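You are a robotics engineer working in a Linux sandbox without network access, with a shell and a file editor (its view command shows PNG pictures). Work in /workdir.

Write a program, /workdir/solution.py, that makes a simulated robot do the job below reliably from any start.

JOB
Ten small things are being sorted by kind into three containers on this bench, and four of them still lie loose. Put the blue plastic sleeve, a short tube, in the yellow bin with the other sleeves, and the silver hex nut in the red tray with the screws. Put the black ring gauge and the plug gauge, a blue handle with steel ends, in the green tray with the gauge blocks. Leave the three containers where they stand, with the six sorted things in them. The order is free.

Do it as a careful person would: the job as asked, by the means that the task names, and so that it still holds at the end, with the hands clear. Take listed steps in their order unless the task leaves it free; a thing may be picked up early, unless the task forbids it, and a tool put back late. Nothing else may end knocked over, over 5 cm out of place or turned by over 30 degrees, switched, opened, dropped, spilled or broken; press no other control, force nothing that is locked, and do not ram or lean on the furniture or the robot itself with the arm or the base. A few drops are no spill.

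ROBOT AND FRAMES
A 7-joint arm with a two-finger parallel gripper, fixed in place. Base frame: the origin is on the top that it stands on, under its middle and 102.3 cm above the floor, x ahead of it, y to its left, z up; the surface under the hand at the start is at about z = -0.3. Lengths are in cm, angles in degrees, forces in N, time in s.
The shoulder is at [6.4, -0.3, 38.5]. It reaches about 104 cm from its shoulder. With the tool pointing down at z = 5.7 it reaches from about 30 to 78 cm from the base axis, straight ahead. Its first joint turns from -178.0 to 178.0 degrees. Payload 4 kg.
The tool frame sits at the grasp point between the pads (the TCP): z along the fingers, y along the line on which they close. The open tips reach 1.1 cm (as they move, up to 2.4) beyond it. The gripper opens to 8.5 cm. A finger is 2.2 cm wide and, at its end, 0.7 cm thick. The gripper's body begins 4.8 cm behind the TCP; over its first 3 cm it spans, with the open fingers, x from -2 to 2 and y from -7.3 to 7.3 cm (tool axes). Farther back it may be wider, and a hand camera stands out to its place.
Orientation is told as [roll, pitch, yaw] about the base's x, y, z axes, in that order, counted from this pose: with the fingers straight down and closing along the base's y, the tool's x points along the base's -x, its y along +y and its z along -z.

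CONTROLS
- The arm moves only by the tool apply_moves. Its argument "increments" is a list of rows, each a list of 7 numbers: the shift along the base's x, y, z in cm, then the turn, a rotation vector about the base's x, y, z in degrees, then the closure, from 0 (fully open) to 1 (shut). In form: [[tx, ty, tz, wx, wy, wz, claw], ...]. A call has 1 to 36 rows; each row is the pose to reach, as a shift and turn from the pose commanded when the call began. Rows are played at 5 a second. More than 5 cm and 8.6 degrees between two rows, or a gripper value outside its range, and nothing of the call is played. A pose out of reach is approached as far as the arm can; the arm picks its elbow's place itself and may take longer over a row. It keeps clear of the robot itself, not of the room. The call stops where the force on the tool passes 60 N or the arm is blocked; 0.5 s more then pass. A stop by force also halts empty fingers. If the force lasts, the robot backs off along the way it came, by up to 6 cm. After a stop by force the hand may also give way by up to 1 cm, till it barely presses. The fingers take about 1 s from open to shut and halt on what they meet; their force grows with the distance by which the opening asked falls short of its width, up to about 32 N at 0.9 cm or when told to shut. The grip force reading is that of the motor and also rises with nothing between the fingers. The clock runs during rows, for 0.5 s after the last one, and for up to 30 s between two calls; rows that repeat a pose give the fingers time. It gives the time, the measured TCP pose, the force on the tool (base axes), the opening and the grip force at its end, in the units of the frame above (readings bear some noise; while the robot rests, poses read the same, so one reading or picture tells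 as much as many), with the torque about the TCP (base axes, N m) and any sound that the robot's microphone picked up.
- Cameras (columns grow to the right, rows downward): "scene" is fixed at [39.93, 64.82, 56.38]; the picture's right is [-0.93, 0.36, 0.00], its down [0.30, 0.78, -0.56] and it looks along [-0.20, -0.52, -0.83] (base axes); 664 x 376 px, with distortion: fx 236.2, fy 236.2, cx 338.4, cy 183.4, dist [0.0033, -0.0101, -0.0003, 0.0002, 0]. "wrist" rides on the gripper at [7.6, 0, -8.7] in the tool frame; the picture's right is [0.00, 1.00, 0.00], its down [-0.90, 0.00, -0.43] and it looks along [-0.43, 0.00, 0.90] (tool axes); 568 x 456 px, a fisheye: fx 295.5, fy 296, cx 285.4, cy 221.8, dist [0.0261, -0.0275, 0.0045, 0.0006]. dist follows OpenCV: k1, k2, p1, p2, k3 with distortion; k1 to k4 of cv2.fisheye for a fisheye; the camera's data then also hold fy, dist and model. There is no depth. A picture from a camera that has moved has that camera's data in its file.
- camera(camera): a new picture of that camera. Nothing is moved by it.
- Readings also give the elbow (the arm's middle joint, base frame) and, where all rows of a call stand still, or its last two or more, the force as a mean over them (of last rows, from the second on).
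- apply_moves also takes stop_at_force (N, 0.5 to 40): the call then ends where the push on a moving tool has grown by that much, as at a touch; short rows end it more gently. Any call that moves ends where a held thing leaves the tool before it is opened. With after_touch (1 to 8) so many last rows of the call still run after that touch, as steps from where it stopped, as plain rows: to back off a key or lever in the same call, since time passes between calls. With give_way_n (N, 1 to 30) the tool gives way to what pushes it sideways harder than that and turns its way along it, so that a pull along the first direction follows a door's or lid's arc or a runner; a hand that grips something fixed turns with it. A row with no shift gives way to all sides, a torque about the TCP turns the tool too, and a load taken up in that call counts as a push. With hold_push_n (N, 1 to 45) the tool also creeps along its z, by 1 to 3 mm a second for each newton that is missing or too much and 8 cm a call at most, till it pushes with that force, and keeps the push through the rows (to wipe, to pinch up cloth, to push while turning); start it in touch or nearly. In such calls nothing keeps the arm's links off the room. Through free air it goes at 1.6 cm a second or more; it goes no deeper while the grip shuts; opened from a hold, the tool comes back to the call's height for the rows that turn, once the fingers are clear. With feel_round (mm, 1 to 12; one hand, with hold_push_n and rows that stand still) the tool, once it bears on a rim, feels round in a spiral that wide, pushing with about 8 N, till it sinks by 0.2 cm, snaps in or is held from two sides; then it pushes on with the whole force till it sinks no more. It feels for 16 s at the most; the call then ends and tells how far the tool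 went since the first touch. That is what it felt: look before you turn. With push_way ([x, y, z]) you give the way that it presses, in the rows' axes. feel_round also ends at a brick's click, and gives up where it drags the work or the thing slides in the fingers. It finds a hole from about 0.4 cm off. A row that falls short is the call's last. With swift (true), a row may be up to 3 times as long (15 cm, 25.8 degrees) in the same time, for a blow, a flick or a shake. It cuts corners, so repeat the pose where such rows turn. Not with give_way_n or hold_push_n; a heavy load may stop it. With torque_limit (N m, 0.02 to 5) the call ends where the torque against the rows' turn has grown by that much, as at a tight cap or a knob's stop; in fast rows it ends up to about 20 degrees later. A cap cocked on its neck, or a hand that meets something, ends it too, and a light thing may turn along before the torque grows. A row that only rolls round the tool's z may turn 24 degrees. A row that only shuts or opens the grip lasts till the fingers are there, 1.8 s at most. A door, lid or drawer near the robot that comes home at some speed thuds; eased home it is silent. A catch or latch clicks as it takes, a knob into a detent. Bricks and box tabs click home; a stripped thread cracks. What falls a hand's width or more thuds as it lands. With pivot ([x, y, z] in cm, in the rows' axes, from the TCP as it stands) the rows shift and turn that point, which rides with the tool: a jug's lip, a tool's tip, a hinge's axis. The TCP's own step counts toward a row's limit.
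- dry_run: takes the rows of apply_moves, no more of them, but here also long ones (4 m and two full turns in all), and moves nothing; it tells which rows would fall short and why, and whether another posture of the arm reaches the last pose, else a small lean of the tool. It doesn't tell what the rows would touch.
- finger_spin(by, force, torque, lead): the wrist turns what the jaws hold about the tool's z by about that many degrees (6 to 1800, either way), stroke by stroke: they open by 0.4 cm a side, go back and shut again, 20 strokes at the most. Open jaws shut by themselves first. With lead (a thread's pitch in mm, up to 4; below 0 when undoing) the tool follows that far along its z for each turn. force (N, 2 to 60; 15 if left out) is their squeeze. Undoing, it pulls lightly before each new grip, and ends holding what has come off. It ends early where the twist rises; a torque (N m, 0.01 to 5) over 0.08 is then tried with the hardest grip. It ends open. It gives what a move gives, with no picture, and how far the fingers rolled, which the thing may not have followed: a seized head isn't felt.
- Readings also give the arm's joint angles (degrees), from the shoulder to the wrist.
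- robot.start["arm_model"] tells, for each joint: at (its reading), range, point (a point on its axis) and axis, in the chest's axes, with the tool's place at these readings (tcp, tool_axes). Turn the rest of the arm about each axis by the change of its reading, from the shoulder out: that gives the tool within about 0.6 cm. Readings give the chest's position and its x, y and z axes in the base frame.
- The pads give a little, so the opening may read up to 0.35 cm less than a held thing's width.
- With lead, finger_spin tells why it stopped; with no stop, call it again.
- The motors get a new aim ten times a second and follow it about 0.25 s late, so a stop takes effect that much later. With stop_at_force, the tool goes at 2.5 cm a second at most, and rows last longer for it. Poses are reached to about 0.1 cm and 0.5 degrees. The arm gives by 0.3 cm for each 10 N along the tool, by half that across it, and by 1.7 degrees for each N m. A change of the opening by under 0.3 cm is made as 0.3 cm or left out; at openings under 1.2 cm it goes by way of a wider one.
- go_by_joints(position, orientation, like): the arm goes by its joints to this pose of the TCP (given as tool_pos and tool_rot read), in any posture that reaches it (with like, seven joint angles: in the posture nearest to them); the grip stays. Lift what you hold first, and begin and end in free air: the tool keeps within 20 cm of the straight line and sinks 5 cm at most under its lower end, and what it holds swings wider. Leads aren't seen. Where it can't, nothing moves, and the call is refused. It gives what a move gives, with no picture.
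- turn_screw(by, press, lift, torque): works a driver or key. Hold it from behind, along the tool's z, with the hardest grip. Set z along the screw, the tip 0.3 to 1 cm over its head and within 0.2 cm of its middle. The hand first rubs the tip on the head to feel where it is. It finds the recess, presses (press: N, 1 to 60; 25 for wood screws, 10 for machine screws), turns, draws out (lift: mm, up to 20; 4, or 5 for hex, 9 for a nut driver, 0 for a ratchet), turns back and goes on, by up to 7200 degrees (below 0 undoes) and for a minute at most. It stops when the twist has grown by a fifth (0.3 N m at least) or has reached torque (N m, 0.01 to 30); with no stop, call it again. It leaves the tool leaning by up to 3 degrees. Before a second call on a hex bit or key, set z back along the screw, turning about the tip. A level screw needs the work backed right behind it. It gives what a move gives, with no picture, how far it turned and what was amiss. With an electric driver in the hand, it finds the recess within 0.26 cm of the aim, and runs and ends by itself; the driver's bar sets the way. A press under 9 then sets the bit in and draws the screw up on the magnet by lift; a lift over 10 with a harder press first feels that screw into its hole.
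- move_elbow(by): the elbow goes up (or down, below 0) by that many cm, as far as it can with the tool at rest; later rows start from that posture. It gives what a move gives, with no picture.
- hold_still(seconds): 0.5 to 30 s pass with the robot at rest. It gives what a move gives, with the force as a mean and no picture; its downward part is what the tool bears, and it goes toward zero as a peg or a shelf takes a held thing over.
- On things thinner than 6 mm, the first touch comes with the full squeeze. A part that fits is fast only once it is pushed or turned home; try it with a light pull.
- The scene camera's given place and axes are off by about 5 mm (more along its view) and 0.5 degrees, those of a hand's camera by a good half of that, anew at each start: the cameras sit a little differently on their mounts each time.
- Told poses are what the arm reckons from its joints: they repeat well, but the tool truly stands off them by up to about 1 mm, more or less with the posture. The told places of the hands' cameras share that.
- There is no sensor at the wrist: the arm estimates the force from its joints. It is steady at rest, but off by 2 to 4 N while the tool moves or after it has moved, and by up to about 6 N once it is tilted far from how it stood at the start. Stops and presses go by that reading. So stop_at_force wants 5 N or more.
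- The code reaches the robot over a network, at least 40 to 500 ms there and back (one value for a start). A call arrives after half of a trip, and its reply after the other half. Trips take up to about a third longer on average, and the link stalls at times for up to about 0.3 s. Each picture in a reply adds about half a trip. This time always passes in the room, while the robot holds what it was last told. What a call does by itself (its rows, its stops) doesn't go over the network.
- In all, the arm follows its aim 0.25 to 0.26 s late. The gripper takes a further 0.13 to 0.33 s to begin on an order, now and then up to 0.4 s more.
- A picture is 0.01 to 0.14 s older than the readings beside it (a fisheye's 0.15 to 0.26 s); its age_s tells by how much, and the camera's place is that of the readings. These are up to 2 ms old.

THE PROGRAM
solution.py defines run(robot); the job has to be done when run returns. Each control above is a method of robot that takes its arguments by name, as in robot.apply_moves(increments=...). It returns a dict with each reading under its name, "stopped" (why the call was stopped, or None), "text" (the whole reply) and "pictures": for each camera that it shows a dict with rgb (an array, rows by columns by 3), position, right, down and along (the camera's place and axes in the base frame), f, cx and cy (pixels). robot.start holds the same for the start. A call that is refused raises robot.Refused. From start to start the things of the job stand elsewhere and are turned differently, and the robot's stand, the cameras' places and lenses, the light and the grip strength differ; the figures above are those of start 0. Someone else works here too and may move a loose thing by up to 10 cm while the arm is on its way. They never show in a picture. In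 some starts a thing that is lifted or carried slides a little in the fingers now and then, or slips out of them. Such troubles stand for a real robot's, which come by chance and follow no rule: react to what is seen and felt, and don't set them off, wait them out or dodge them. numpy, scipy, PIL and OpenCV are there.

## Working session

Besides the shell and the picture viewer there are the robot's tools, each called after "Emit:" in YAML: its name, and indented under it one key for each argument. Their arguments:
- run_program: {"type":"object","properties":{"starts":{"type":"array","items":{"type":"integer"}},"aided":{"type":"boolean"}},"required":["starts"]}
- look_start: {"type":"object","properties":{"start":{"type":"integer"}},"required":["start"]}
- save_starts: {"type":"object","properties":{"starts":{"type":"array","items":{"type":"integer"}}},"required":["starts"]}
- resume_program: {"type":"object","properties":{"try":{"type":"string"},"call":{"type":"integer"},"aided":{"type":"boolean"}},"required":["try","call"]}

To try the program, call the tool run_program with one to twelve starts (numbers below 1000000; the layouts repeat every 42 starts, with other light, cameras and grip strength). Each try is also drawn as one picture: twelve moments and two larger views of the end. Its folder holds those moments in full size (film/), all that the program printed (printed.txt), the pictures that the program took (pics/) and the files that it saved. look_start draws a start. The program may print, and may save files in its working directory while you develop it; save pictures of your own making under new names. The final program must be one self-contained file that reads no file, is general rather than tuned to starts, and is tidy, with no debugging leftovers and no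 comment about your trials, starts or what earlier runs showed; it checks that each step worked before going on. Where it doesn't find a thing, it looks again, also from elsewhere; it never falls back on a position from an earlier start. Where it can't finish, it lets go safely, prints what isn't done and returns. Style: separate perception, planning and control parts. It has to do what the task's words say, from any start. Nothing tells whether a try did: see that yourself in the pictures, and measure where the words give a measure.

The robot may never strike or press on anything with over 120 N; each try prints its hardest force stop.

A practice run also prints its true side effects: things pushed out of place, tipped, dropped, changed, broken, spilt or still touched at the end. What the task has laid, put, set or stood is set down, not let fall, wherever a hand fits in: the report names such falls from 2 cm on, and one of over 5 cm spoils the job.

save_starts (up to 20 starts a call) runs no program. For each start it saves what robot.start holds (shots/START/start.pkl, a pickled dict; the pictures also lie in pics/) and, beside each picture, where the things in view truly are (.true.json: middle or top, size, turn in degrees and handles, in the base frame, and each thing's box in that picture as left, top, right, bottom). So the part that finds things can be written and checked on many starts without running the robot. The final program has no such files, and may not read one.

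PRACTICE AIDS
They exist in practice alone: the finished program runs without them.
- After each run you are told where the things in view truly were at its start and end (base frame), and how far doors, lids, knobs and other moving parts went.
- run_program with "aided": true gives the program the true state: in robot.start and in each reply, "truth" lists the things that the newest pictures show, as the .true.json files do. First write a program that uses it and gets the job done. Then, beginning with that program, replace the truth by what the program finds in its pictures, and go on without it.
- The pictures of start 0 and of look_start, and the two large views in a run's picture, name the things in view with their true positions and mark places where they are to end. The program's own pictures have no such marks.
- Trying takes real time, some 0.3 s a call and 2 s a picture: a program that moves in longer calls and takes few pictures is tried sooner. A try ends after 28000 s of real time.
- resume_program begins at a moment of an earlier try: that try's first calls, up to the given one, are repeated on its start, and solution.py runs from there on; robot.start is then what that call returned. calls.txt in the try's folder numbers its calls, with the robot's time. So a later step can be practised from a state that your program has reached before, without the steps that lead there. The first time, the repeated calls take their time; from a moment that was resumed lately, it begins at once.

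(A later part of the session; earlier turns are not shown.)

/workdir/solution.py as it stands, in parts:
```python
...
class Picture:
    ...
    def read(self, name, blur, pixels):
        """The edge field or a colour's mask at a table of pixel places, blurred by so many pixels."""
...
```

View /workdir/dev/m1.png

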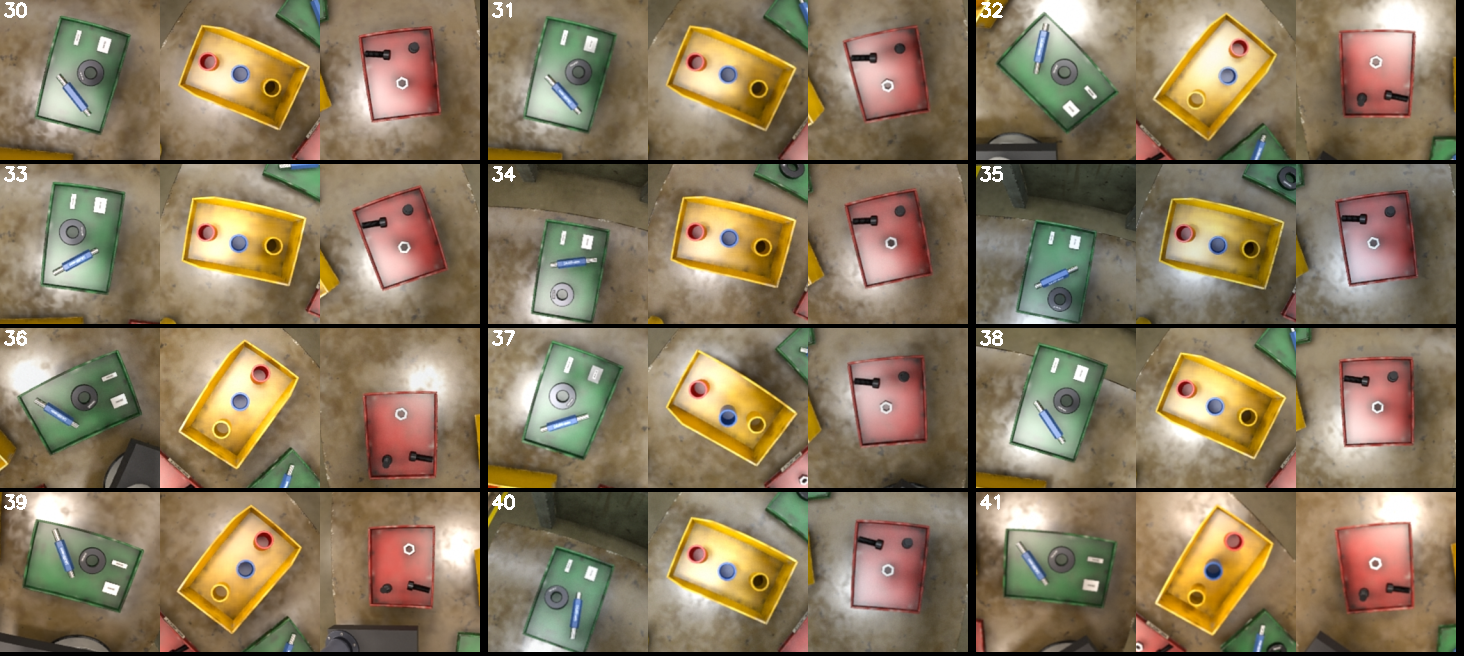

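Emit:
run_program:
  starts: [4200,4202,4203,4205,4206,4207,4208,4209,4210,4211]

```text
start 4200: the program ran to its end; ended at 214 s after 117 calls; force stops 0; side effects: none; picture: runs/018_start4200/film.png
truly, at the start (base frame, cm): protective sleeve middle [15.7, 60.7, 1.9], turned -92.0 degrees; hex nut middle [28.9, 63.8, 0.0], turned -61.0 degrees; reject tray top [8.4, 28.7, -0.3], turned 88.0 degrees; ring gauge middle [48.3, 8.8, 0.2], turned -84.0 degrees; pass tray top [30.3, -0.2, -0.3], turned 88.0 degrees; plug gauge middle [48.1, -13.4, 0.2], turned -63.0 degrees; gauge block middle [32.9, -8.3, 0.2], turned 88.0 degrees; pass tray middle [30.3, -0.2, 0.4], turned 88.0 degrees; gauge block middle [26.9, -8.1, 0.2], turned 88.0 degrees
truly, at the end (base frame, cm): protective sleeve middle [37.5, 27.3, 2.3], turned -121.0 degrees; yellow parts bin top [38.4, 27.5, -0.4], turned 98.0 degrees; hex nut middle [10.6, 33.5, 0.5], turned -119.0 degrees; reject tray top [8.4, 28.7, -0.3], turned 88.0 degrees; ring gauge middle [32.1, -1.3, 0.7], turned -134.0 degrees; pass tray top [30.3, -0.2, -0.3], turned 88.0 degrees; plug gauge middle [30.9, 5.0, 0.7], turned 37.0 degrees; cap screw middle [12.6, 23.4, 0.7], turned 88.0 degrees; cap screw middle [4.7, 23.4, 1.9], turned 88.0 degrees; reject tray middle [8.4, 28.7, 0.4], turned 88.0 degrees; protective sleeve middle [31.5, 26.5, 2.3], turned 88.0 degrees; parts bin middle [38.4, 27.5, 3.5], turned 98.0 degrees; pass tray middle [30.3, -0.2, 0.4], turned 88.0 degrees
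truly, parts that move: spray bottle trigger turns from 0 (shut) to 20 (open) degrees: -0 at the start, -0 to -0 on the way, -0 at the end
The hex nut: the move was stopped: stopped in row 9: the held thing left the tool; the commanded pose is now the measured one.

start 4202: the program ran to its end; ended at 297 s after 125 calls; force stops 0; side effects: none; picture: runs/018_start4202/film.png
truly, at the start (base frame, cm): protective sleeve middle [38.1, -14.5, 1.8], turned -97.0 degrees; yellow parts bin top [51.0, -22.6, -0.5], turned 145.0 degrees; hex nut middle [15.0, -22.0, -0.1], turned 29.0 degrees; reject tray top [29.6, -43.7, -0.4], turned 135.0 degrees; ring gauge middle [68.4, -25.4, 0.1], turned -50.0 degrees; pass tray top [65.7, -47.4, -0.4], turned 135.0 degrees; plug gauge middle [82.7, -42.9, 0.1], turned -173.0 degrees; spray bottle trigger middle [39.5, 3.2, 21.6], turned to -0.0 degrees (shut 0.0, open 20.0); spray bottle middle [36.9, 5.8, 12.6], turned 135.0 degrees; protective sleeve middle [55.0, -16.8, 2.2], turned 135.0 degrees; parts bin middle [51.0, -22.6, 3.4], turned 145.0 degrees; protective sleeve middle [46.9, -28.3, 2.2], turned 135.0 degrees
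truly, at the end (base frame, cm): protective sleeve middle [50.4, -22.0, 2.2], turned -67.0 degrees; yellow parts bin top [51.0, -22.6, -0.5], turned 145.0 degrees; hex nut middle [28.4, -42.3, 0.4], turned 79.0 degrees; reject tray top [29.7, -43.7, -0.4], turned 135.0 degrees; ring gauge middle [67.9, -46.8, 0.6], turned -32.0 degrees; pass tray top [65.7, -47.4, -0.4], turned 135.0 degrees; plug gauge middle [62.6, -43.3, 0.6], turned 80.0 degrees; reject tray middle [29.7, -43.7, 0.3], turned 135.0 degrees; cap screw middle [31.0, -50.0, 1.8], turned 135.0 degrees; cap screw middle [36.3, -44.2, 0.6], turned 135.0 degrees; protective sleeve middle [46.9, -28.3, 2.2], turned 135.0 degrees; parts bin middle [51.0, -22.6, 3.4], turned 145.0 degrees; spray bottle trigger middle [39.5, 3.2, 21.6], turned to -0.0 degrees (shut 0.0, open 20.0)
truly, parts that move: spray bottle trigger turns from 0 (shut) to 20 (open) degrees: -0 at the start, -0 to -0 on the way, -0 at the end
The plug gauge: the move was stopped: stopped in row 3: the held thing left the tool; the commanded pose is now the measured one.

start 4203: the program ran to its end; ended at 173 s after 97 calls; force stops 0; side effects: none; picture: runs/018_start4203/film.png
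truly, at the start (base frame, cm): protective sleeve middle [42.0, 40.1, 2.6], turned 153.0 degrees; yellow parts bin top [53.1, 10.9, 0.3], turned 60.0 degrees; hex nut middle [34.8, 49.5, 0.7], turned -38.0 degrees; reject tray top [30.0, 30.0, 0.4], turned 50.0 degrees; ring gauge middle [52.0, -11.3, 0.9], turned 137.0 degrees; pass tray top [29.8, -6.2, 0.4], turned 50.0 degrees; plug gauge middle [41.8, -26.0, 0.9], turned 53.0 degrees; cap screw middle [30.1, 23.3, 1.4], turned 50.0 degrees; protective sleeve middle [47.0, 14.4, 3.0], turned 50.0 degrees; reject tray middle [30.0, 30.0, 1.1], turned 50.0 degrees; cap screw middle [23.8, 28.0, 2.6], turned 50.0 degrees; parts bin middle [53.1, 10.9, 4.2], turned 60.0 degrees; protective sleeve middle [59.2, 7.4, 3.0], turned 50.0 degrees; spray bottle trigger middle [77.6, 24.8, 22.5], turned to -0.0 degrees (shut 0.0, open 20.0); pass tray middle [29.8, -6.2, 1.1], turned 50.0 degrees
truly, at the end (base frame, cm): protective sleeve middle [53.1, 11.3, 3.0], turned 113.0 degrees; yellow parts bin top [53.1, 10.9, 0.3], turned 60.0 degrees; hex nut middle [32.4, 33.3, 1.2], turned -68.0 degrees; reject tray top [30.0, 30.0, 0.4], turned 50.0 degrees; ring gauge middle [30.3, -7.2, 1.4], turned 87.0 degrees; pass tray top [29.8, -6.2, 0.4], turned 50.0 degrees; plug gauge middle [34.2, -1.5, 1.4], turned -7.0 degrees; cap screw middle [23.8, 28.0, 2.6], turned 50.0 degrees; cap screw middle [30.1, 23.3, 1.4], turned 50.0 degrees; reject tray middle [30.0, 30.0, 1.1], turned 50.0 degrees; protective sleeve middle [47.0, 14.4, 3.0], turned 50.0 degrees; parts bin middle [53.1, 10.9, 4.2], turned 60.0 degrees
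truly, parts that move: spray bottle trigger turns from 0 (shut) to 20 (open) degrees: -0 at the start, -0 to -0 on the way, -0 at the end

start 4205: the program ran to its end; ended at 255 s after 115 calls; force stops 0; side effects: none; picture: runs/018_start4205/film.png
truly, at the start (base frame, cm): protective sleeve middle [31.8, 6.7, 2.2], turned 107.0 degrees; yellow parts bin top [52.4, -20.3, 0.0], turned 142.0 degrees; hex nut middle [27.4, -9.4, 0.3], turned -27.0 degrees; reject tray top [30.2, -40.5, 0.1], turned 132.0 degrees; ring gauge middle [68.7, -27.6, 0.6], turned -89.0 degrees; pass tray top [66.0, -45.8, 0.1], turned 132.0 degrees; plug gauge middle [79.6, -30.1, 0.5], turned -162.0 degrees; protective sleeve middle [48.1, -25.9, 2.6], turned 132.0 degrees; cap screw middle [36.8, -41.3, 1.1], turned 132.0 degrees; reject tray middle [30.2, -40.5, 0.8], turned 132.0 degrees; parts bin middle [52.4, -20.3, 3.8], turned 142.0 degrees; cap screw middle [31.3, -46.9, 2.3], turned 132.0 degrees; spray bottle trigger middle [42.0, 5.9, 22.1], turned to -0.0 degrees (shut 0.0, open 20.0); protective sleeve middle [56.7, -14.8, 2.6], turned 132.0 degrees; spray bottle middle [39.6, 8.6, 13.1], turned 132.0 degrees
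truly, at the end (base frame, cm): protective sleeve middle [50.1, -19.9, 2.6], turned 134.0 degrees; yellow parts bin top [52.4, -20.3, 0.0], turned 142.0 degrees; hex nut middle [28.8, -39.1, 0.8], turned -47.0 degrees; reject tray top [30.2, -40.5, 0.1], turned 132.0 degrees; ring gauge middle [68.0, -45.5, 1.1], turned -99.0 degrees; pass tray top [66.0, -45.8, 0.1], turned 132.0 degrees; plug gauge middle [62.7, -41.8, 1.0], turned 80.0 degrees; reject tray middle [30.2, -40.5, 0.8], turned 132.0 degrees; cap screw middle [31.3, -46.9, 2.3], turned 132.0 degrees; cap screw middle [36.8, -41.3, 1.1], turned 132.0 degrees; protective sleeve middle [48.1, -25.9, 2.6], turned 132.0 degrees; parts bin middle [52.4, -20.3, 3.8], turned 142.0 degrees
truly, parts that move: spray bottle trigger turns from 0 (shut) to 20 (open) degrees: -0 at the start, -0 to -0 on the way, -0 at the end
The sleeve: it no longer lies where it was seen.

start 4206: the program ran to its end; ended at 223 s after 113 calls; force stops 0; side effects: none; picture: runs/018_start4206/film.png
truly, at the start (base frame, cm): protective sleeve middle [31.2, 3.0, 1.8], turned -44.0 degrees; yellow parts bin top [65.3, 15.2, -0.5], turned -174.0 degrees; hex nut middle [41.9, -15.3, -0.1], turned 35.0 degrees; reject tray top [63.4, -14.7, -0.4], turned 176.0 degrees; ring gauge middle [62.5, 33.9, 0.1], turned -30.0 degrees; pass tray top [92.8, 6.4, -0.4], turned 176.0 degrees; plug gauge middle [84.7, 27.2, 0.1], turned 111.0 degrees; reject tray middle [63.4, -14.7, 0.3], turned 176.0 degrees; cap screw middle [68.6, -18.6, 1.8], turned 176.0 degrees; cap screw middle [68.7, -10.7, 0.6], turned 176.0 degrees
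truly, at the end (base frame, cm): protective sleeve middle [65.4, 15.3, 2.2], turned -95.0 degrees; yellow parts bin top [65.3, 15.2, -0.5], turned -174.0 degrees; hex nut middle [62.5, -14.6, 0.4], turned 65.0 degrees; reject tray top [63.4, -14.7, -0.4], turned 176.0 degrees; ring gauge middle [94.1, 8.3, 0.6], turned 57.0 degrees; pass tray top [92.8, 6.4, -0.4], turned 176.0 degrees; plug gauge middle [88.8, 7.0, 0.6], turned 129.0 degrees; cap screw middle [68.6, -18.6, 1.8], turned 176.0 degrees; cap screw middle [68.7, -10.7, 0.6], turned 176.0 degrees; reject tray middle [63.4, -14.7, 0.3], turned 176.0 degrees; protective sleeve middle [66.1, 8.3, 2.2], turned 176.0 degrees; parts bin middle [65.3, 15.2, 3.4], turned -174.0 degrees
truly, parts that move: spray bottle trigger turns from 0 (shut) to 20 (open) degrees: -0 at the start, -0 to -0 on the way, -0 at the end

start 4207: the program ran to its end; ended at 240 s after 119 calls; force stops 0; side effects: none; picture: runs/018_start4207/film.png
truly, at the start (base frame, cm): protective sleeve middle [32.9, 32.2, 2.6], turned 119.0 degrees; yellow parts bin top [57.3, 28.2, 0.3], turned -175.0 degrees; hex nut middle [22.5, 21.5, 0.7], turned 173.0 degrees; reject tray top [54.5, -1.7, 0.4], turned 175.0 degrees; ring gauge middle [76.8, 40.1, 0.9], turned 110.0 degrees; pass tray top [84.5, 18.6, 0.4], turned 175.0 degrees; plug gauge middle [87.2, 34.6, 0.9], turned -126.0 degrees; spray bottle trigger middle [32.0, 40.6, 22.4], turned to -0.0 degrees (shut 0.0, open 20.0); spray bottle middle [28.3, 40.9, 13.4], turned 175.0 degrees; parts bin middle [57.3, 28.2, 4.2], turned -175.0 degrees; protective sleeve middle [56.7, 35.1, 3.0], turned 175.0 degrees; protective sleeve middle [57.9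, 21.2, 3.0], turned 175.0 degrees; cap screw middle [60.0, 2.2, 1.4], turned 175.0 degrees; reject tray middle [54.5, -1.7, 1.1], turned 175.0 degrees
truly, at the end (base frame, cm): protective sleeve middle [57.4, 27.9, 3.0], turned -141.0 degrees; yellow parts bin top [57.3, 28.2, 0.3], turned -175.0 degrees; hex nut middle [52.5, -1.6, 1.2], turned 123.0 degrees; reject tray top [54.5, -1.7, 0.4], turned 175.0 degrees; ring gauge middle [85.8, 20.4, 1.4], turned 119.0 degrees; pass tray top [84.5, 18.6, 0.4], turned 175.0 degrees; plug gauge middle [80.1, 18.3, 1.4], turned 138.0 degrees; reject tray middle [54.5, -1.7, 1.1], turned 175.0 degrees; cap screw middle [59.7, -5.7, 2.6], turned 175.0 degrees; cap screw middle [60.0, 2.2, 1.4], turned 175.0 degrees; protective sleeve middle [57.9, 21.2, 3.0], turned 175.0 degrees; parts bin middle [57.3, 28.2, 4.2], turned -175.0 degrees
truly, parts that move: spray bottle trigger turns from 0 (shut) to 20 (open) degrees: -0 at the start, -0 to -0 on the way, -0 at the end
The ring gauge: the move was stopped: stopped in row 5: the held thing left the tool; the commanded pose is now the measured one.

start 4208: the program ran to its end; ended at 216 s after 107 calls; force stops 0; side effects: ring gauge was let fall 4 cm into its place; picture: runs/018_start4208/film.png
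truly, at the start (base frame, cm): protective sleeve middle [26.6, -7.3, 1.7], turned -73.0 degrees; hex nut middle [17.0, -6.4, -0.2], turned -131.0 degrees; reject tray top [29.2, -46.6, -0.4], turned 131.0 degrees; ring gauge middle [72.3, -36.7, 0.1], turned 144.0 degrees; pass tray top [65.0, -52.5, -0.4], turned 131.0 degrees; plug gauge middle [84.5, -44.0, 0.0], turned -140.0 degrees; cap screw middle [35.9, -47.5, 0.6], turned 131.0 degrees; cap screw middle [30.2, -53.0, 1.8], turned 131.0 degrees; reject tray middle [29.2, -46.6, 0.3], turned 131.0 degrees; protective sleeve middle [47.4, -32.3, 2.1], turned 131.0 degrees; parts bin middle [51.8, -26.8, 3.3], turned 141.0 degrees; protective sleeve middle [56.2, -21.3, 2.1], turned 131.0 degrees; pass tray middle [65.0, -52.5, 0.3], turned 131.0 degrees; spray bottle trigger middle [42.0, -0.4, 21.6], turned to -0.0 degrees (shut 0.0, open 20.0)
truly, at the end (base frame, cm): protective sleeve middle [50.3, -27.7, 2.1], turned -155.0 degrees; yellow parts bin top [51.8, -26.8, -0.5], turned 141.0 degrees; hex nut middle [27.1, -44.3, 0.3], turned -161.0 degrees; reject tray top [29.2, -46.6, -0.4], turned 131.0 degrees; ring gauge middle [65.7, -49.4, 0.6], turned -168.0 degrees; pass tray top [65.0, -52.5, -0.4], turned 131.0 degrees; plug gauge middle [60.3, -51.8, 0.5], turned 122.0 degrees; cap screw middle [30.2, -53.0, 1.8], turned 131.0 degrees; cap screw middle [35.9, -47.5, 0.6], turned 131.0 degrees; reject tray middle [29.2, -46.6, 0.3], turned 131.0 degrees; protective sleeve middle [47.4, -32.3, 2.1], turned 131.0 degrees; parts bin middle [51.8, -26.8, 3.3], turned 141.0 degrees
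truly, parts that move: spray bottle trigger turns from 0 (shut) to 20 (open) degrees: -0 at the start, -0 to -0 on the way, -0 at the end
The sleeve: it no longer lies where it was seen.
The sleeve: the move was stopped: stopped in row 11: the held thing left the tool; the commanded pose is now the measured one.
The ring gauge: the move was stopped: stopped in row 8: the held thing left the tool; the commanded pose is now the measured one.

start 4209: the program ran to its end; ended at 219 s after 115 calls; force stops 0; side effects: none; picture: runs/018_start4209/film.png
truly, at the start (base frame, cm): protective sleeve middle [31.7, -1.6, 1.9], turned -113.0 degrees; yellow parts bin top [45.8, 26.9, -0.3], turned -169.0 degrees; hex nut middle [10.5, 24.1, 0.0], turned -166.0 degrees; reject tray top [46.5, -3.1, -0.2], turned -179.0 degrees; ring gauge middle [59.8, 39.6, 0.3], turned 149.0 degrees; pass tray top [74.0, 20.5, -0.2], turned -179.0 degrees; plug gauge middle [73.8, 39.7, 0.2], turned -146.0 degrees; protective sleeve middle [47.2, 20.0, 2.3], turned -179.0 degrees; parts bin middle [45.8, 26.9, 3.5], turned -169.0 degrees; cap screw middle [51.5, 1.4, 0.7], turned -179.0 degrees; protective sleeve middle [44.4, 33.7, 2.3], turned -179.0 degrees; cap screw middle [52.1, -6.5, 2.0], turned -179.0 degrees; reject tray middle [46.5, -3.1, 0.5], turned -179.0 degrees; spray bottle trigger middle [19.2, 36.3, 21.8], turned to -0.0 degrees (shut 0.0, open 20.0); pass tray middle [74.0, 20.5, 0.5], turned -179.0 degrees
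truly, at the end (base frame, cm): protective sleeve middle [44.9, 26.9, 2.3], turned -53.0 degrees; yellow parts bin top [45.8, 26.9, -0.3], turned -169.0 degrees; hex nut middle [43.5, -2.9, 0.5], turned 114.0 degrees; reject tray top [46.5, -3.1, -0.2], turned -179.0 degrees; ring gauge middle [75.2, 18.9, 0.8], turned 47.0 degrees; pass tray top [74.0, 20.5, -0.2], turned -179.0 degrees; plug gauge middle [71.2, 21.7, 0.7], turned -127.0 degrees; cap screw middle [52.1, -6.5, 2.0], turned -179.0 degrees; cap screw middle [51.5, 1.4, 0.7], turned -179.0 degrees; reject tray middle [46.5, -3.1, 0.5], turned -179.0 degrees; protective sleeve middle [47.2, 20.0, 2.3], turned -179.0 degrees; parts bin middle [45.8, 26.9, 3.5], turned -169.0 degrees
truly, parts that move: spray bottle trigger turns from 0 (shut) to 20 (open) degrees: -0 at the start, -0 to -0 on the way, -0 at the end
The ring gauge: the move was stopped: stopped in row 8: the held thing left the tool; the commanded pose is now the measured one.

start 4210: the program ran to its end; ended at 236 s after 112 calls; force stops 0; side effects: none; picture: runs/018_start4210/film.png
truly, at the start (base frame, cm): protective sleeve middle [2.1, 26.0, 2.2], turned -33.0 degrees; yellow parts bin top [42.8, 38.2, -0.1], turned -163.0 degrees; hex nut middle [25.9, 35.2, 0.3], turned 144.0 degrees; reject tray top [46.3, 8.4, 0.0], turned -173.0 degrees; ring gauge middle [55.4, 52.6, 0.5], turned -148.0 degrees; pass tray top [71.5, 34.4, 0.0], turned -173.0 degrees; plug gauge middle [69.7, 56.0, 0.5], turned 71.0 degrees; cap screw middle [50.8, 13.3, 1.0], turned -173.0 degrees; cap screw middle [52.1, 5.5, 2.2], turned -173.0 degrees; protective sleeve middle [44.8, 31.5, 2.6], turned -173.0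 degrees; reject tray middle [46.3, 8.4, 0.7], turned -173.0 degrees; parts bin middle [42.8, 38.2, 3.8], turned -163.0 degrees; protective sleeve middle [40.8, 44.9, 2.6], turned -173.0 degrees
truly, at the end (base frame, cm): protective sleeve middle [40.8, 37.8, 2.6], turned -41.0 degrees; yellow parts bin top [42.8, 38.2, -0.1], turned -163.0 degrees; hex nut middle [45.2, 8.4, 0.8], turned 74.0 degrees; reject tray top [46.3, 8.4, 0.0], turned -173.0 degrees; ring gauge middle [72.3, 36.5, 1.0], turned -138.0 degrees; pass tray top [71.5, 34.4, 0.0], turned -173.0 degrees; plug gauge middle [66.9, 33.6, 1.0], turned -49.0 degrees; cap screw middle [52.1, 5.5, 2.2], turned -173.0 degrees; cap screw middle [50.8, 13.3, 1.0], turned -173.0 degrees; reject tray middle [46.3, 8.4, 0.7], turned -173.0 degrees; protective sleeve middle [44.8, 31.5, 2.6], turned -173.0 degrees; parts bin middle [42.8, 38.2, 3.8], turned -163.0 degrees
truly, parts that move: spray bottle trigger turns from 0 (shut) to 20 (open) degrees: -0 at the start, -0 to -0 on the way, -0 at the end

start 4211: the program ran to its end; ended at 227 s after 100 calls; force stops 0; side effects: none; picture: runs/018_start4211/film.png
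truly, at the start (base frame, cm): protective sleeve middle [67.1, -23.1, 2.1], turned 54.0 degrees; yellow parts bin top [36.9, -31.9, -0.2], turned 12.0 degrees; hex nut middle [58.3, 5.7, 0.2], turned -139.0 degrees; reject tray top [35.7, -1.9, -0.1], turned 2.0 degrees; ring gauge middle [21.7, -44.9, 0.4], turned 134.0 degrees; pass tray top [8.7, -26.0, -0.1], turned 2.0 degrees; plug gauge middle [1.0, -44.0, 0.4], turned 119.0 degrees; protective sleeve middle [38.4, -38.7, 2.5], turned 2.0 degrees; parts bin middle [36.9, -31.9, 3.7], turned 12.0 degrees; pass tray middle [8.7, -26.0, 0.6], turned 2.0 degrees; gauge block middle [0.8, -29.3, 0.4], turned 2.0 degrees; protective sleeve middle [35.4, -25.0, 2.5], turned 2.0 degrees; gauge block middle [0.5, -23.3, 0.4], turned 2.0 degrees
truly, at the end (base frame, cm): protective sleeve middle [37.1, -31.6, 2.5], turned -46.0 degrees; yellow parts bin top [36.9, -31.9, -0.2], turned 12.0 degrees; hex nut middle [40.7, -2.3, 0.7], turned -119.0 degrees; reject tray top [35.7, -1.9, -0.1], turned 2.0 degrees; ring gauge middle [8.1, -28.1, 0.9], turned 83.0 degrees; pass tray top [8.7, -26.0, -0.1], turned 2.0 degrees; plug gauge middle [13.6, -25.4, 0.9], turned 129.0 degrees; cap screw middle [30.0, 1.4, 2.1], turned 2.0 degrees; cap screw middle [30.8, -6.5, 0.9], turned 2.0 degrees; reject tray middle [35.7, -1.9, 0.6], turned 2.0 degrees; protective sleeve middle [35.4, -25.0, 2.5], turned 2.0 degrees; parts bin middle [36.9, -31.9, 3.7], turned 12.0 degrees
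truly, parts that move: spray bottle trigger turns from 0 (shut) to 20 (open) degrees: -0 at the start, -0 to -0 on the way, -0 at the end
```

```bash
cd /workdir && cmp solution.py dev/good_017.py && echo same && wc -l solution.py && grep -n -i -E "dbg|debug|open\(|imwrite|truth|pickle|start [0-9]|trial" solution.py | head -20; python -c "import ast;ast.parse(open('/workdir/solution.py').read());print('ok')"; cat dev/p4_job.py
```

```text
same
1843 solution.py
ok
# =============================================================================
# The job
# =============================================================================

class OutOfMeans(StepFailed):
    """A step failed in a way that trying again at once won't mend."""


class Job:
    HIGH_VIEW = 44.0   # the camera's distance for a look around
    CLOSE_VIEW = 24.0  # and for measuring a part
    ROUNDS = 3
    ATTEMPTS = 7
    MOST_LOOKS = 12

    def __init__(self, robot):
        self.kinematics = Kinematics(robot.start)
        self.arm = Arm(robot, self.kinematics)
        self.cameras = Cameras(robot, self.arm)
        self.scene = Scene()
        self.planner = Planner(self.kinematics, self.scene, self.cameras.mount)
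        self.held = None          # the grasp with which the hand has a part
        self.failed_grasps = {name: [] for name in PARTS}
        self.doubted = set()      # the parts that have failed the last check before a grasp
        self.undone = list(PARTS)
        DBG['job'] = self  #DBG

    def run(self):
        self.arm.shift(UP * (SAFE_HEIGHT + 4 - self.arm.pose.position[2]), 3.0)
        self.arm.unwind()
        self.survey()
        self.feel_bench()
        dbg_scene(self.scene)  #DBG
        for _ in range(self.ROUNDS):
            waiting = list(self.undone)
            while waiting:
                name = self.planner.next_part(waiting)
                waiting.remove(name)
                self.sort(name)
            self.inspect()
            if not self.undone:
                return

    # ---- looking ----

    def look(self, target, close=False, unlike=(), slant=0.0):
        distance, lowest = (self.CLOSE_VIEW, self.scene.bench_z + 10) if close else (self.HIGH_VIEW, SAFE_HEIGHT)
        pose = self.planner.view(target, distance, lowest, unlike, slant)
        if pose is None:
            raise StepFailed("there is no view of the place")
        self.go(pose)
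        if self.arm.wrist_flipped:
            self.mend_posture()
            self.go(pose)
        self.arm.set_opening(FULL_OPENING)
        DBG['tag'] = 'near' if close else 'high'  #DBG
        return self.cameras.take("wrist")

    def try_look(self, target, **how):
        """A picture of a place, or None where the hand can't bring the camera there."""
        try:
            return self.look(target, **how)
        except StepFailed as trouble:
            print(f"Looking around: {trouble}.")
            log('FAILED look', target.round(1), trouble)  #DBG
            self.let_go()
            return None

    def survey(self):
        """Looks over the bench from a safe height, till all things have been seen from nearby."""
        looks = []
        for camera in ("scene", "wrist"):
            self.scene.add_to_survey(self.cameras.take(camera))
        for _ in range(self.MOST_LOOKS + 4):
            target, slant = self.planner.survey_target(self.arm.pose.position, looks)
            if target is None:
                break
            log('SURVEY', target.round(1), slant)  #DBG
            picture = self.try_look(target, slant=slant)
            looks.append((target, picture))
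            if picture:
                self.scene.add_to_survey(picture)
        missing = [name for name in CONTAINERS if name not in self.scene.containers]
        if missing:
            raise OutOfMeans(f"not found: the {' and the '.join(missing)}")

    def feel_bench(self):
        """Finds the bench's height by touching bare spots till two of them agree."""
        self.arm.set_opening(0)
        spots, heights = [], []
        for _ in range(self.ATTEMPTS):
            spot = self.planner.bare_spot(spots)
            if spot is None:
                break
            position, axes = spot
            spots.append(position)
            self.go(Pose(position + UP * 6, axes))
            touched = (self.arm.slide(Pose(position + UP * 1.5, axes), 0.5, guarded=True)
                       or self.arm.slide(Pose(position - UP * 2.5, axes), 0.15, guarded=True))
            height = self.arm.pose.position[2] - tip_reach(0)
            log('TOUCH', position.round(1), round(height, 2), bool(touched))  #DBG
            self.arm.slide(Pose(position + UP * 6, axes), 2.0)
            if touched and any(abs(height - earlier) < 0.3 for earlier in heights):
                self.scene.close_survey(np.mean([one for one in (*heights, height) if abs(one - height) < 0.3]))
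                return
            heights.append(height)
        raise OutOfMeans("the bench wasn't felt where it should be")

    def locate(self, name):
        """A part as a fresh, close picture shows it; where it isn't seen, looks again from elsewhere."""
        searched, cameras, last_place = [], [], None
        for _ in range(self.MOST_LOOKS):
            sighting = self.scene.best_sightings.get(name)
            if sighting is None:
                if not searched:
                    self.scene.update(self.cameras.take("scene"))
                target = self.planner.search_spot(last_place, searched)
                log('SEARCH', name, target.round(1))  #DBG
                picture = self.try_look(target, unlike=cameras)
                searched.append((target, picture))
                if picture:
                    self.scene.update(picture)
                continue
            place = sighting.part.foot
            last_place = place if last_place is None else last_place
            close = sighting.pixel_size <= Scene.SHARP
            log('LOOK', name, place.round(1), close, round(sighting.certainty, 2))  #DBG
            try:
                picture = self.look(sighting.part.middle, close, cameras)
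            finally:
                self.scene.forget(name, near=place)
            self.scene.update(picture)
            part = self.scene.parts.get(name)
            if part and close and np.linalg.norm(part.foot - place) < 4.0:
                dbg_part(part)  #DBG
                return part
            cameras.append(picture.position)
        raise OutOfMeans("it wasn't found")

    def inspect(self):
        """Looks over the containers once more and notes which parts aren't in theirs."""
        places = [container.foot for container in self.scene.containers.values()]
        for place in sorted(places, key=lambda one: np.linalg.norm(one - self.arm.pose.position)):
            picture = self.try_look(place)
            if picture:
                self.scene.update(picture)
        self.undone = self.scene.unsorted()
        log('INSPECT', self.undone)  #DBG

    # ---- moving parts ----

    def sort(self, name):
        """Works at a part till a picture shows it in its container, or the attempts run out."""
        for _ in range(self.ATTEMPTS):
            try:
                part = self.locate(name)
                if self.scene.is_sorted(part):
                    self.undone.remove(name)
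                    return
                self.move_part(part)
            except StepFailed as trouble:
                print(f"The {name}: {trouble}.")
                log('FAILED', name, trouble)  #DBG
                self.let_go()
                if isinstance(trouble, OutOfMeans):
                    return

    def move_part(self, part):
        """Carries a part to its container or, where no grasp allows that, slides it to a handier spot."""
        failed = self.failed_grasps[part.name]
        container = self.scene.containers[part.kind.home]
        transfer = self.planner.transfer(part, container, failed)
        plan = transfer or self.planner.relocation(part, failed)
        if plan is None:
            raise OutOfMeans("the hand can't get at it")
        grasp, placement = plan
        log('PLAN', part.name, DBG['g', round(grasp.cost, 6)], 'DRAG' * (not transfer), 'place', round(placement.cost, 2), placement.part.foot.round(1))  #DBG
        grasp = self.pick(part, grasp)
        if transfer:
            if self.arm.slide(grasp.raised(Planner.LIFT), 1.0) or not self.arm.holds_something:
                raise StepFailed("it didn't come up with the hand")
            dbg_drop(self, grasp, placement, container)  #DBG
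            self.go(placement.hover())
            self.set_down(placement, container)
        else:
            self.arm.follow(self.planner.straight_path(self.arm.pose, placement.pose), 1.0)
        self.arm.set_opening(placement.opening)
        self.held = None
        self.scene.expect(placement.part)
        self.arm.slide(placement.hover(), 1.5)

    def pick(self, part, grasp):
        """Comes over a part, checks that it still lies there, and grips it. Returns the grasp as made."""
        tried = self.failed_grasps[part.name]
        tried.append(grasp)
        self.arm.set_opening(grasp.opening)
        self.go(grasp.raised(Planner.APPROACH))
        DBG['tag'] = 'hover'  #DBG
        picture = self.cameras.take("wrist")
        seen = find_again(part, picture, askew=part.perch > 0 or part.name in self.doubted)
        if seen is None:
            if part.name not in self.doubted:
                tried.clear()
            self.doubted.add(part.name)
            self.scene.expect(part)
            self.scene.update(picture)
            raise StepFailed("it no longer lies where it was seen")
        # This picture tells best where the part lies between the fingers.
        shift, closing = seen.foot - part.foot, grasp.pose.axes[:, 1] * [1, 1, 0]
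        grasp = grasp.shifted((shift + closing * (shift @ closing)) / 2)
        dbg_part(replace(part, foot=part.foot + (shift + closing * (shift @ closing)) / 2))  #DBG
        goal = grasp.pose_at(grasp.opening)
        self.arm.slide(goal, 0.5, guarded=True)
        if np.linalg.norm(self.arm.pose.position - goal.position) > 0.5:
            raise StepFailed("the fingers met something on their way down")
        self.arm.grip(grasp)
        self.held = grasp
        if abs(self.arm.width - grasp.width) > 0.55:
            raise StepFailed(f"the fingers shut to {self.arm.width:.1f} cm, not to its width")
        tried.pop()
        return grasp

    def set_down(self, placement, container):
        """Lowers the held part till the container's floor bears it."""
        position, axes = placement.pose
        if not self.arm.slide(Pose(position + UP * 0.8, axes), 0.5, guarded=True):
            self.arm.slide(Pose(position - UP * 0.8, axes), 0.2, guarded=True)
        if not self.arm.holds_something:
            raise StepFailed("it left the fingers on the way")
        log('SETDOWN', (self.arm.pose.position - position).round(2))  #DBG
        if self.arm.pose.position[2] - position[2] > min(placement.part.height + placement.part.perch - 0.3, 2.8):
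            container.note_taken(placement.part.foot)
            self.arm.slide(placement.hover(), 1.5)
            raise StepFailed("it met something above the container's floor")

    def let_go(self):
        """After a failed step: sets down what is still held, opens the fingers and draws the hand back."""
        grasp = self.held
        if grasp and self.arm.holds_something and self.arm.pose.position[2] > grasp.pose.position[2] + 0.5:
            try:
                self.go(grasp.raised(Planner.LIFT))
            except StepFailed as trouble:
                print(f"Taking the {grasp.part.name} back: {trouble}.")
            if self.arm.holds_something:
                self.arm.shift(UP * (grasp.pose.position[2] - 1.0 - self.arm.pose.position[2]), 0.3, guarded=True)
        if grasp:
            self.held = None
            self.scene.expect(replace(grasp.part, foot=self.scene.resting_point(self.arm.pose.position)))
            if self.arm.holds_something:
                self.arm.set_opening(min(self.arm.width + Planner.RELEASE_GAP, FULL_OPENING))
        if self.arm.pose.position[2] < SAFE_HEIGHT + 8:
            self.arm.slide(self.planner.way_back(self.arm.pose, self.arm.width), 1.0)

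    # ---- moving the hand ----

    def go(self, goal):
        path = self.planner.path(self.arm.pose, goal, self.arm.width, self.held)
        if path is None:
            raise StepFailed("there is no clear way for the hand")
        self.arm.follow(path, 3.0 if self.held else 4.5)

    def mend_posture(self):
        self.go(self.planner.outstretched_pose())
        self.arm.unflip_wrist()


def run(robot):
    job = Job(robot)
    try:
        job.run()
    except StepFailed as trouble:
        print(f"Stopping: {trouble}.")
        with contextlib.suppress(StepFailed):
            job.let_go()
    for name in job.undone:
        print(f"Not done: the {name} isn't in the {PARTS[name].home}.")
    dbg_end()  #DBG
```

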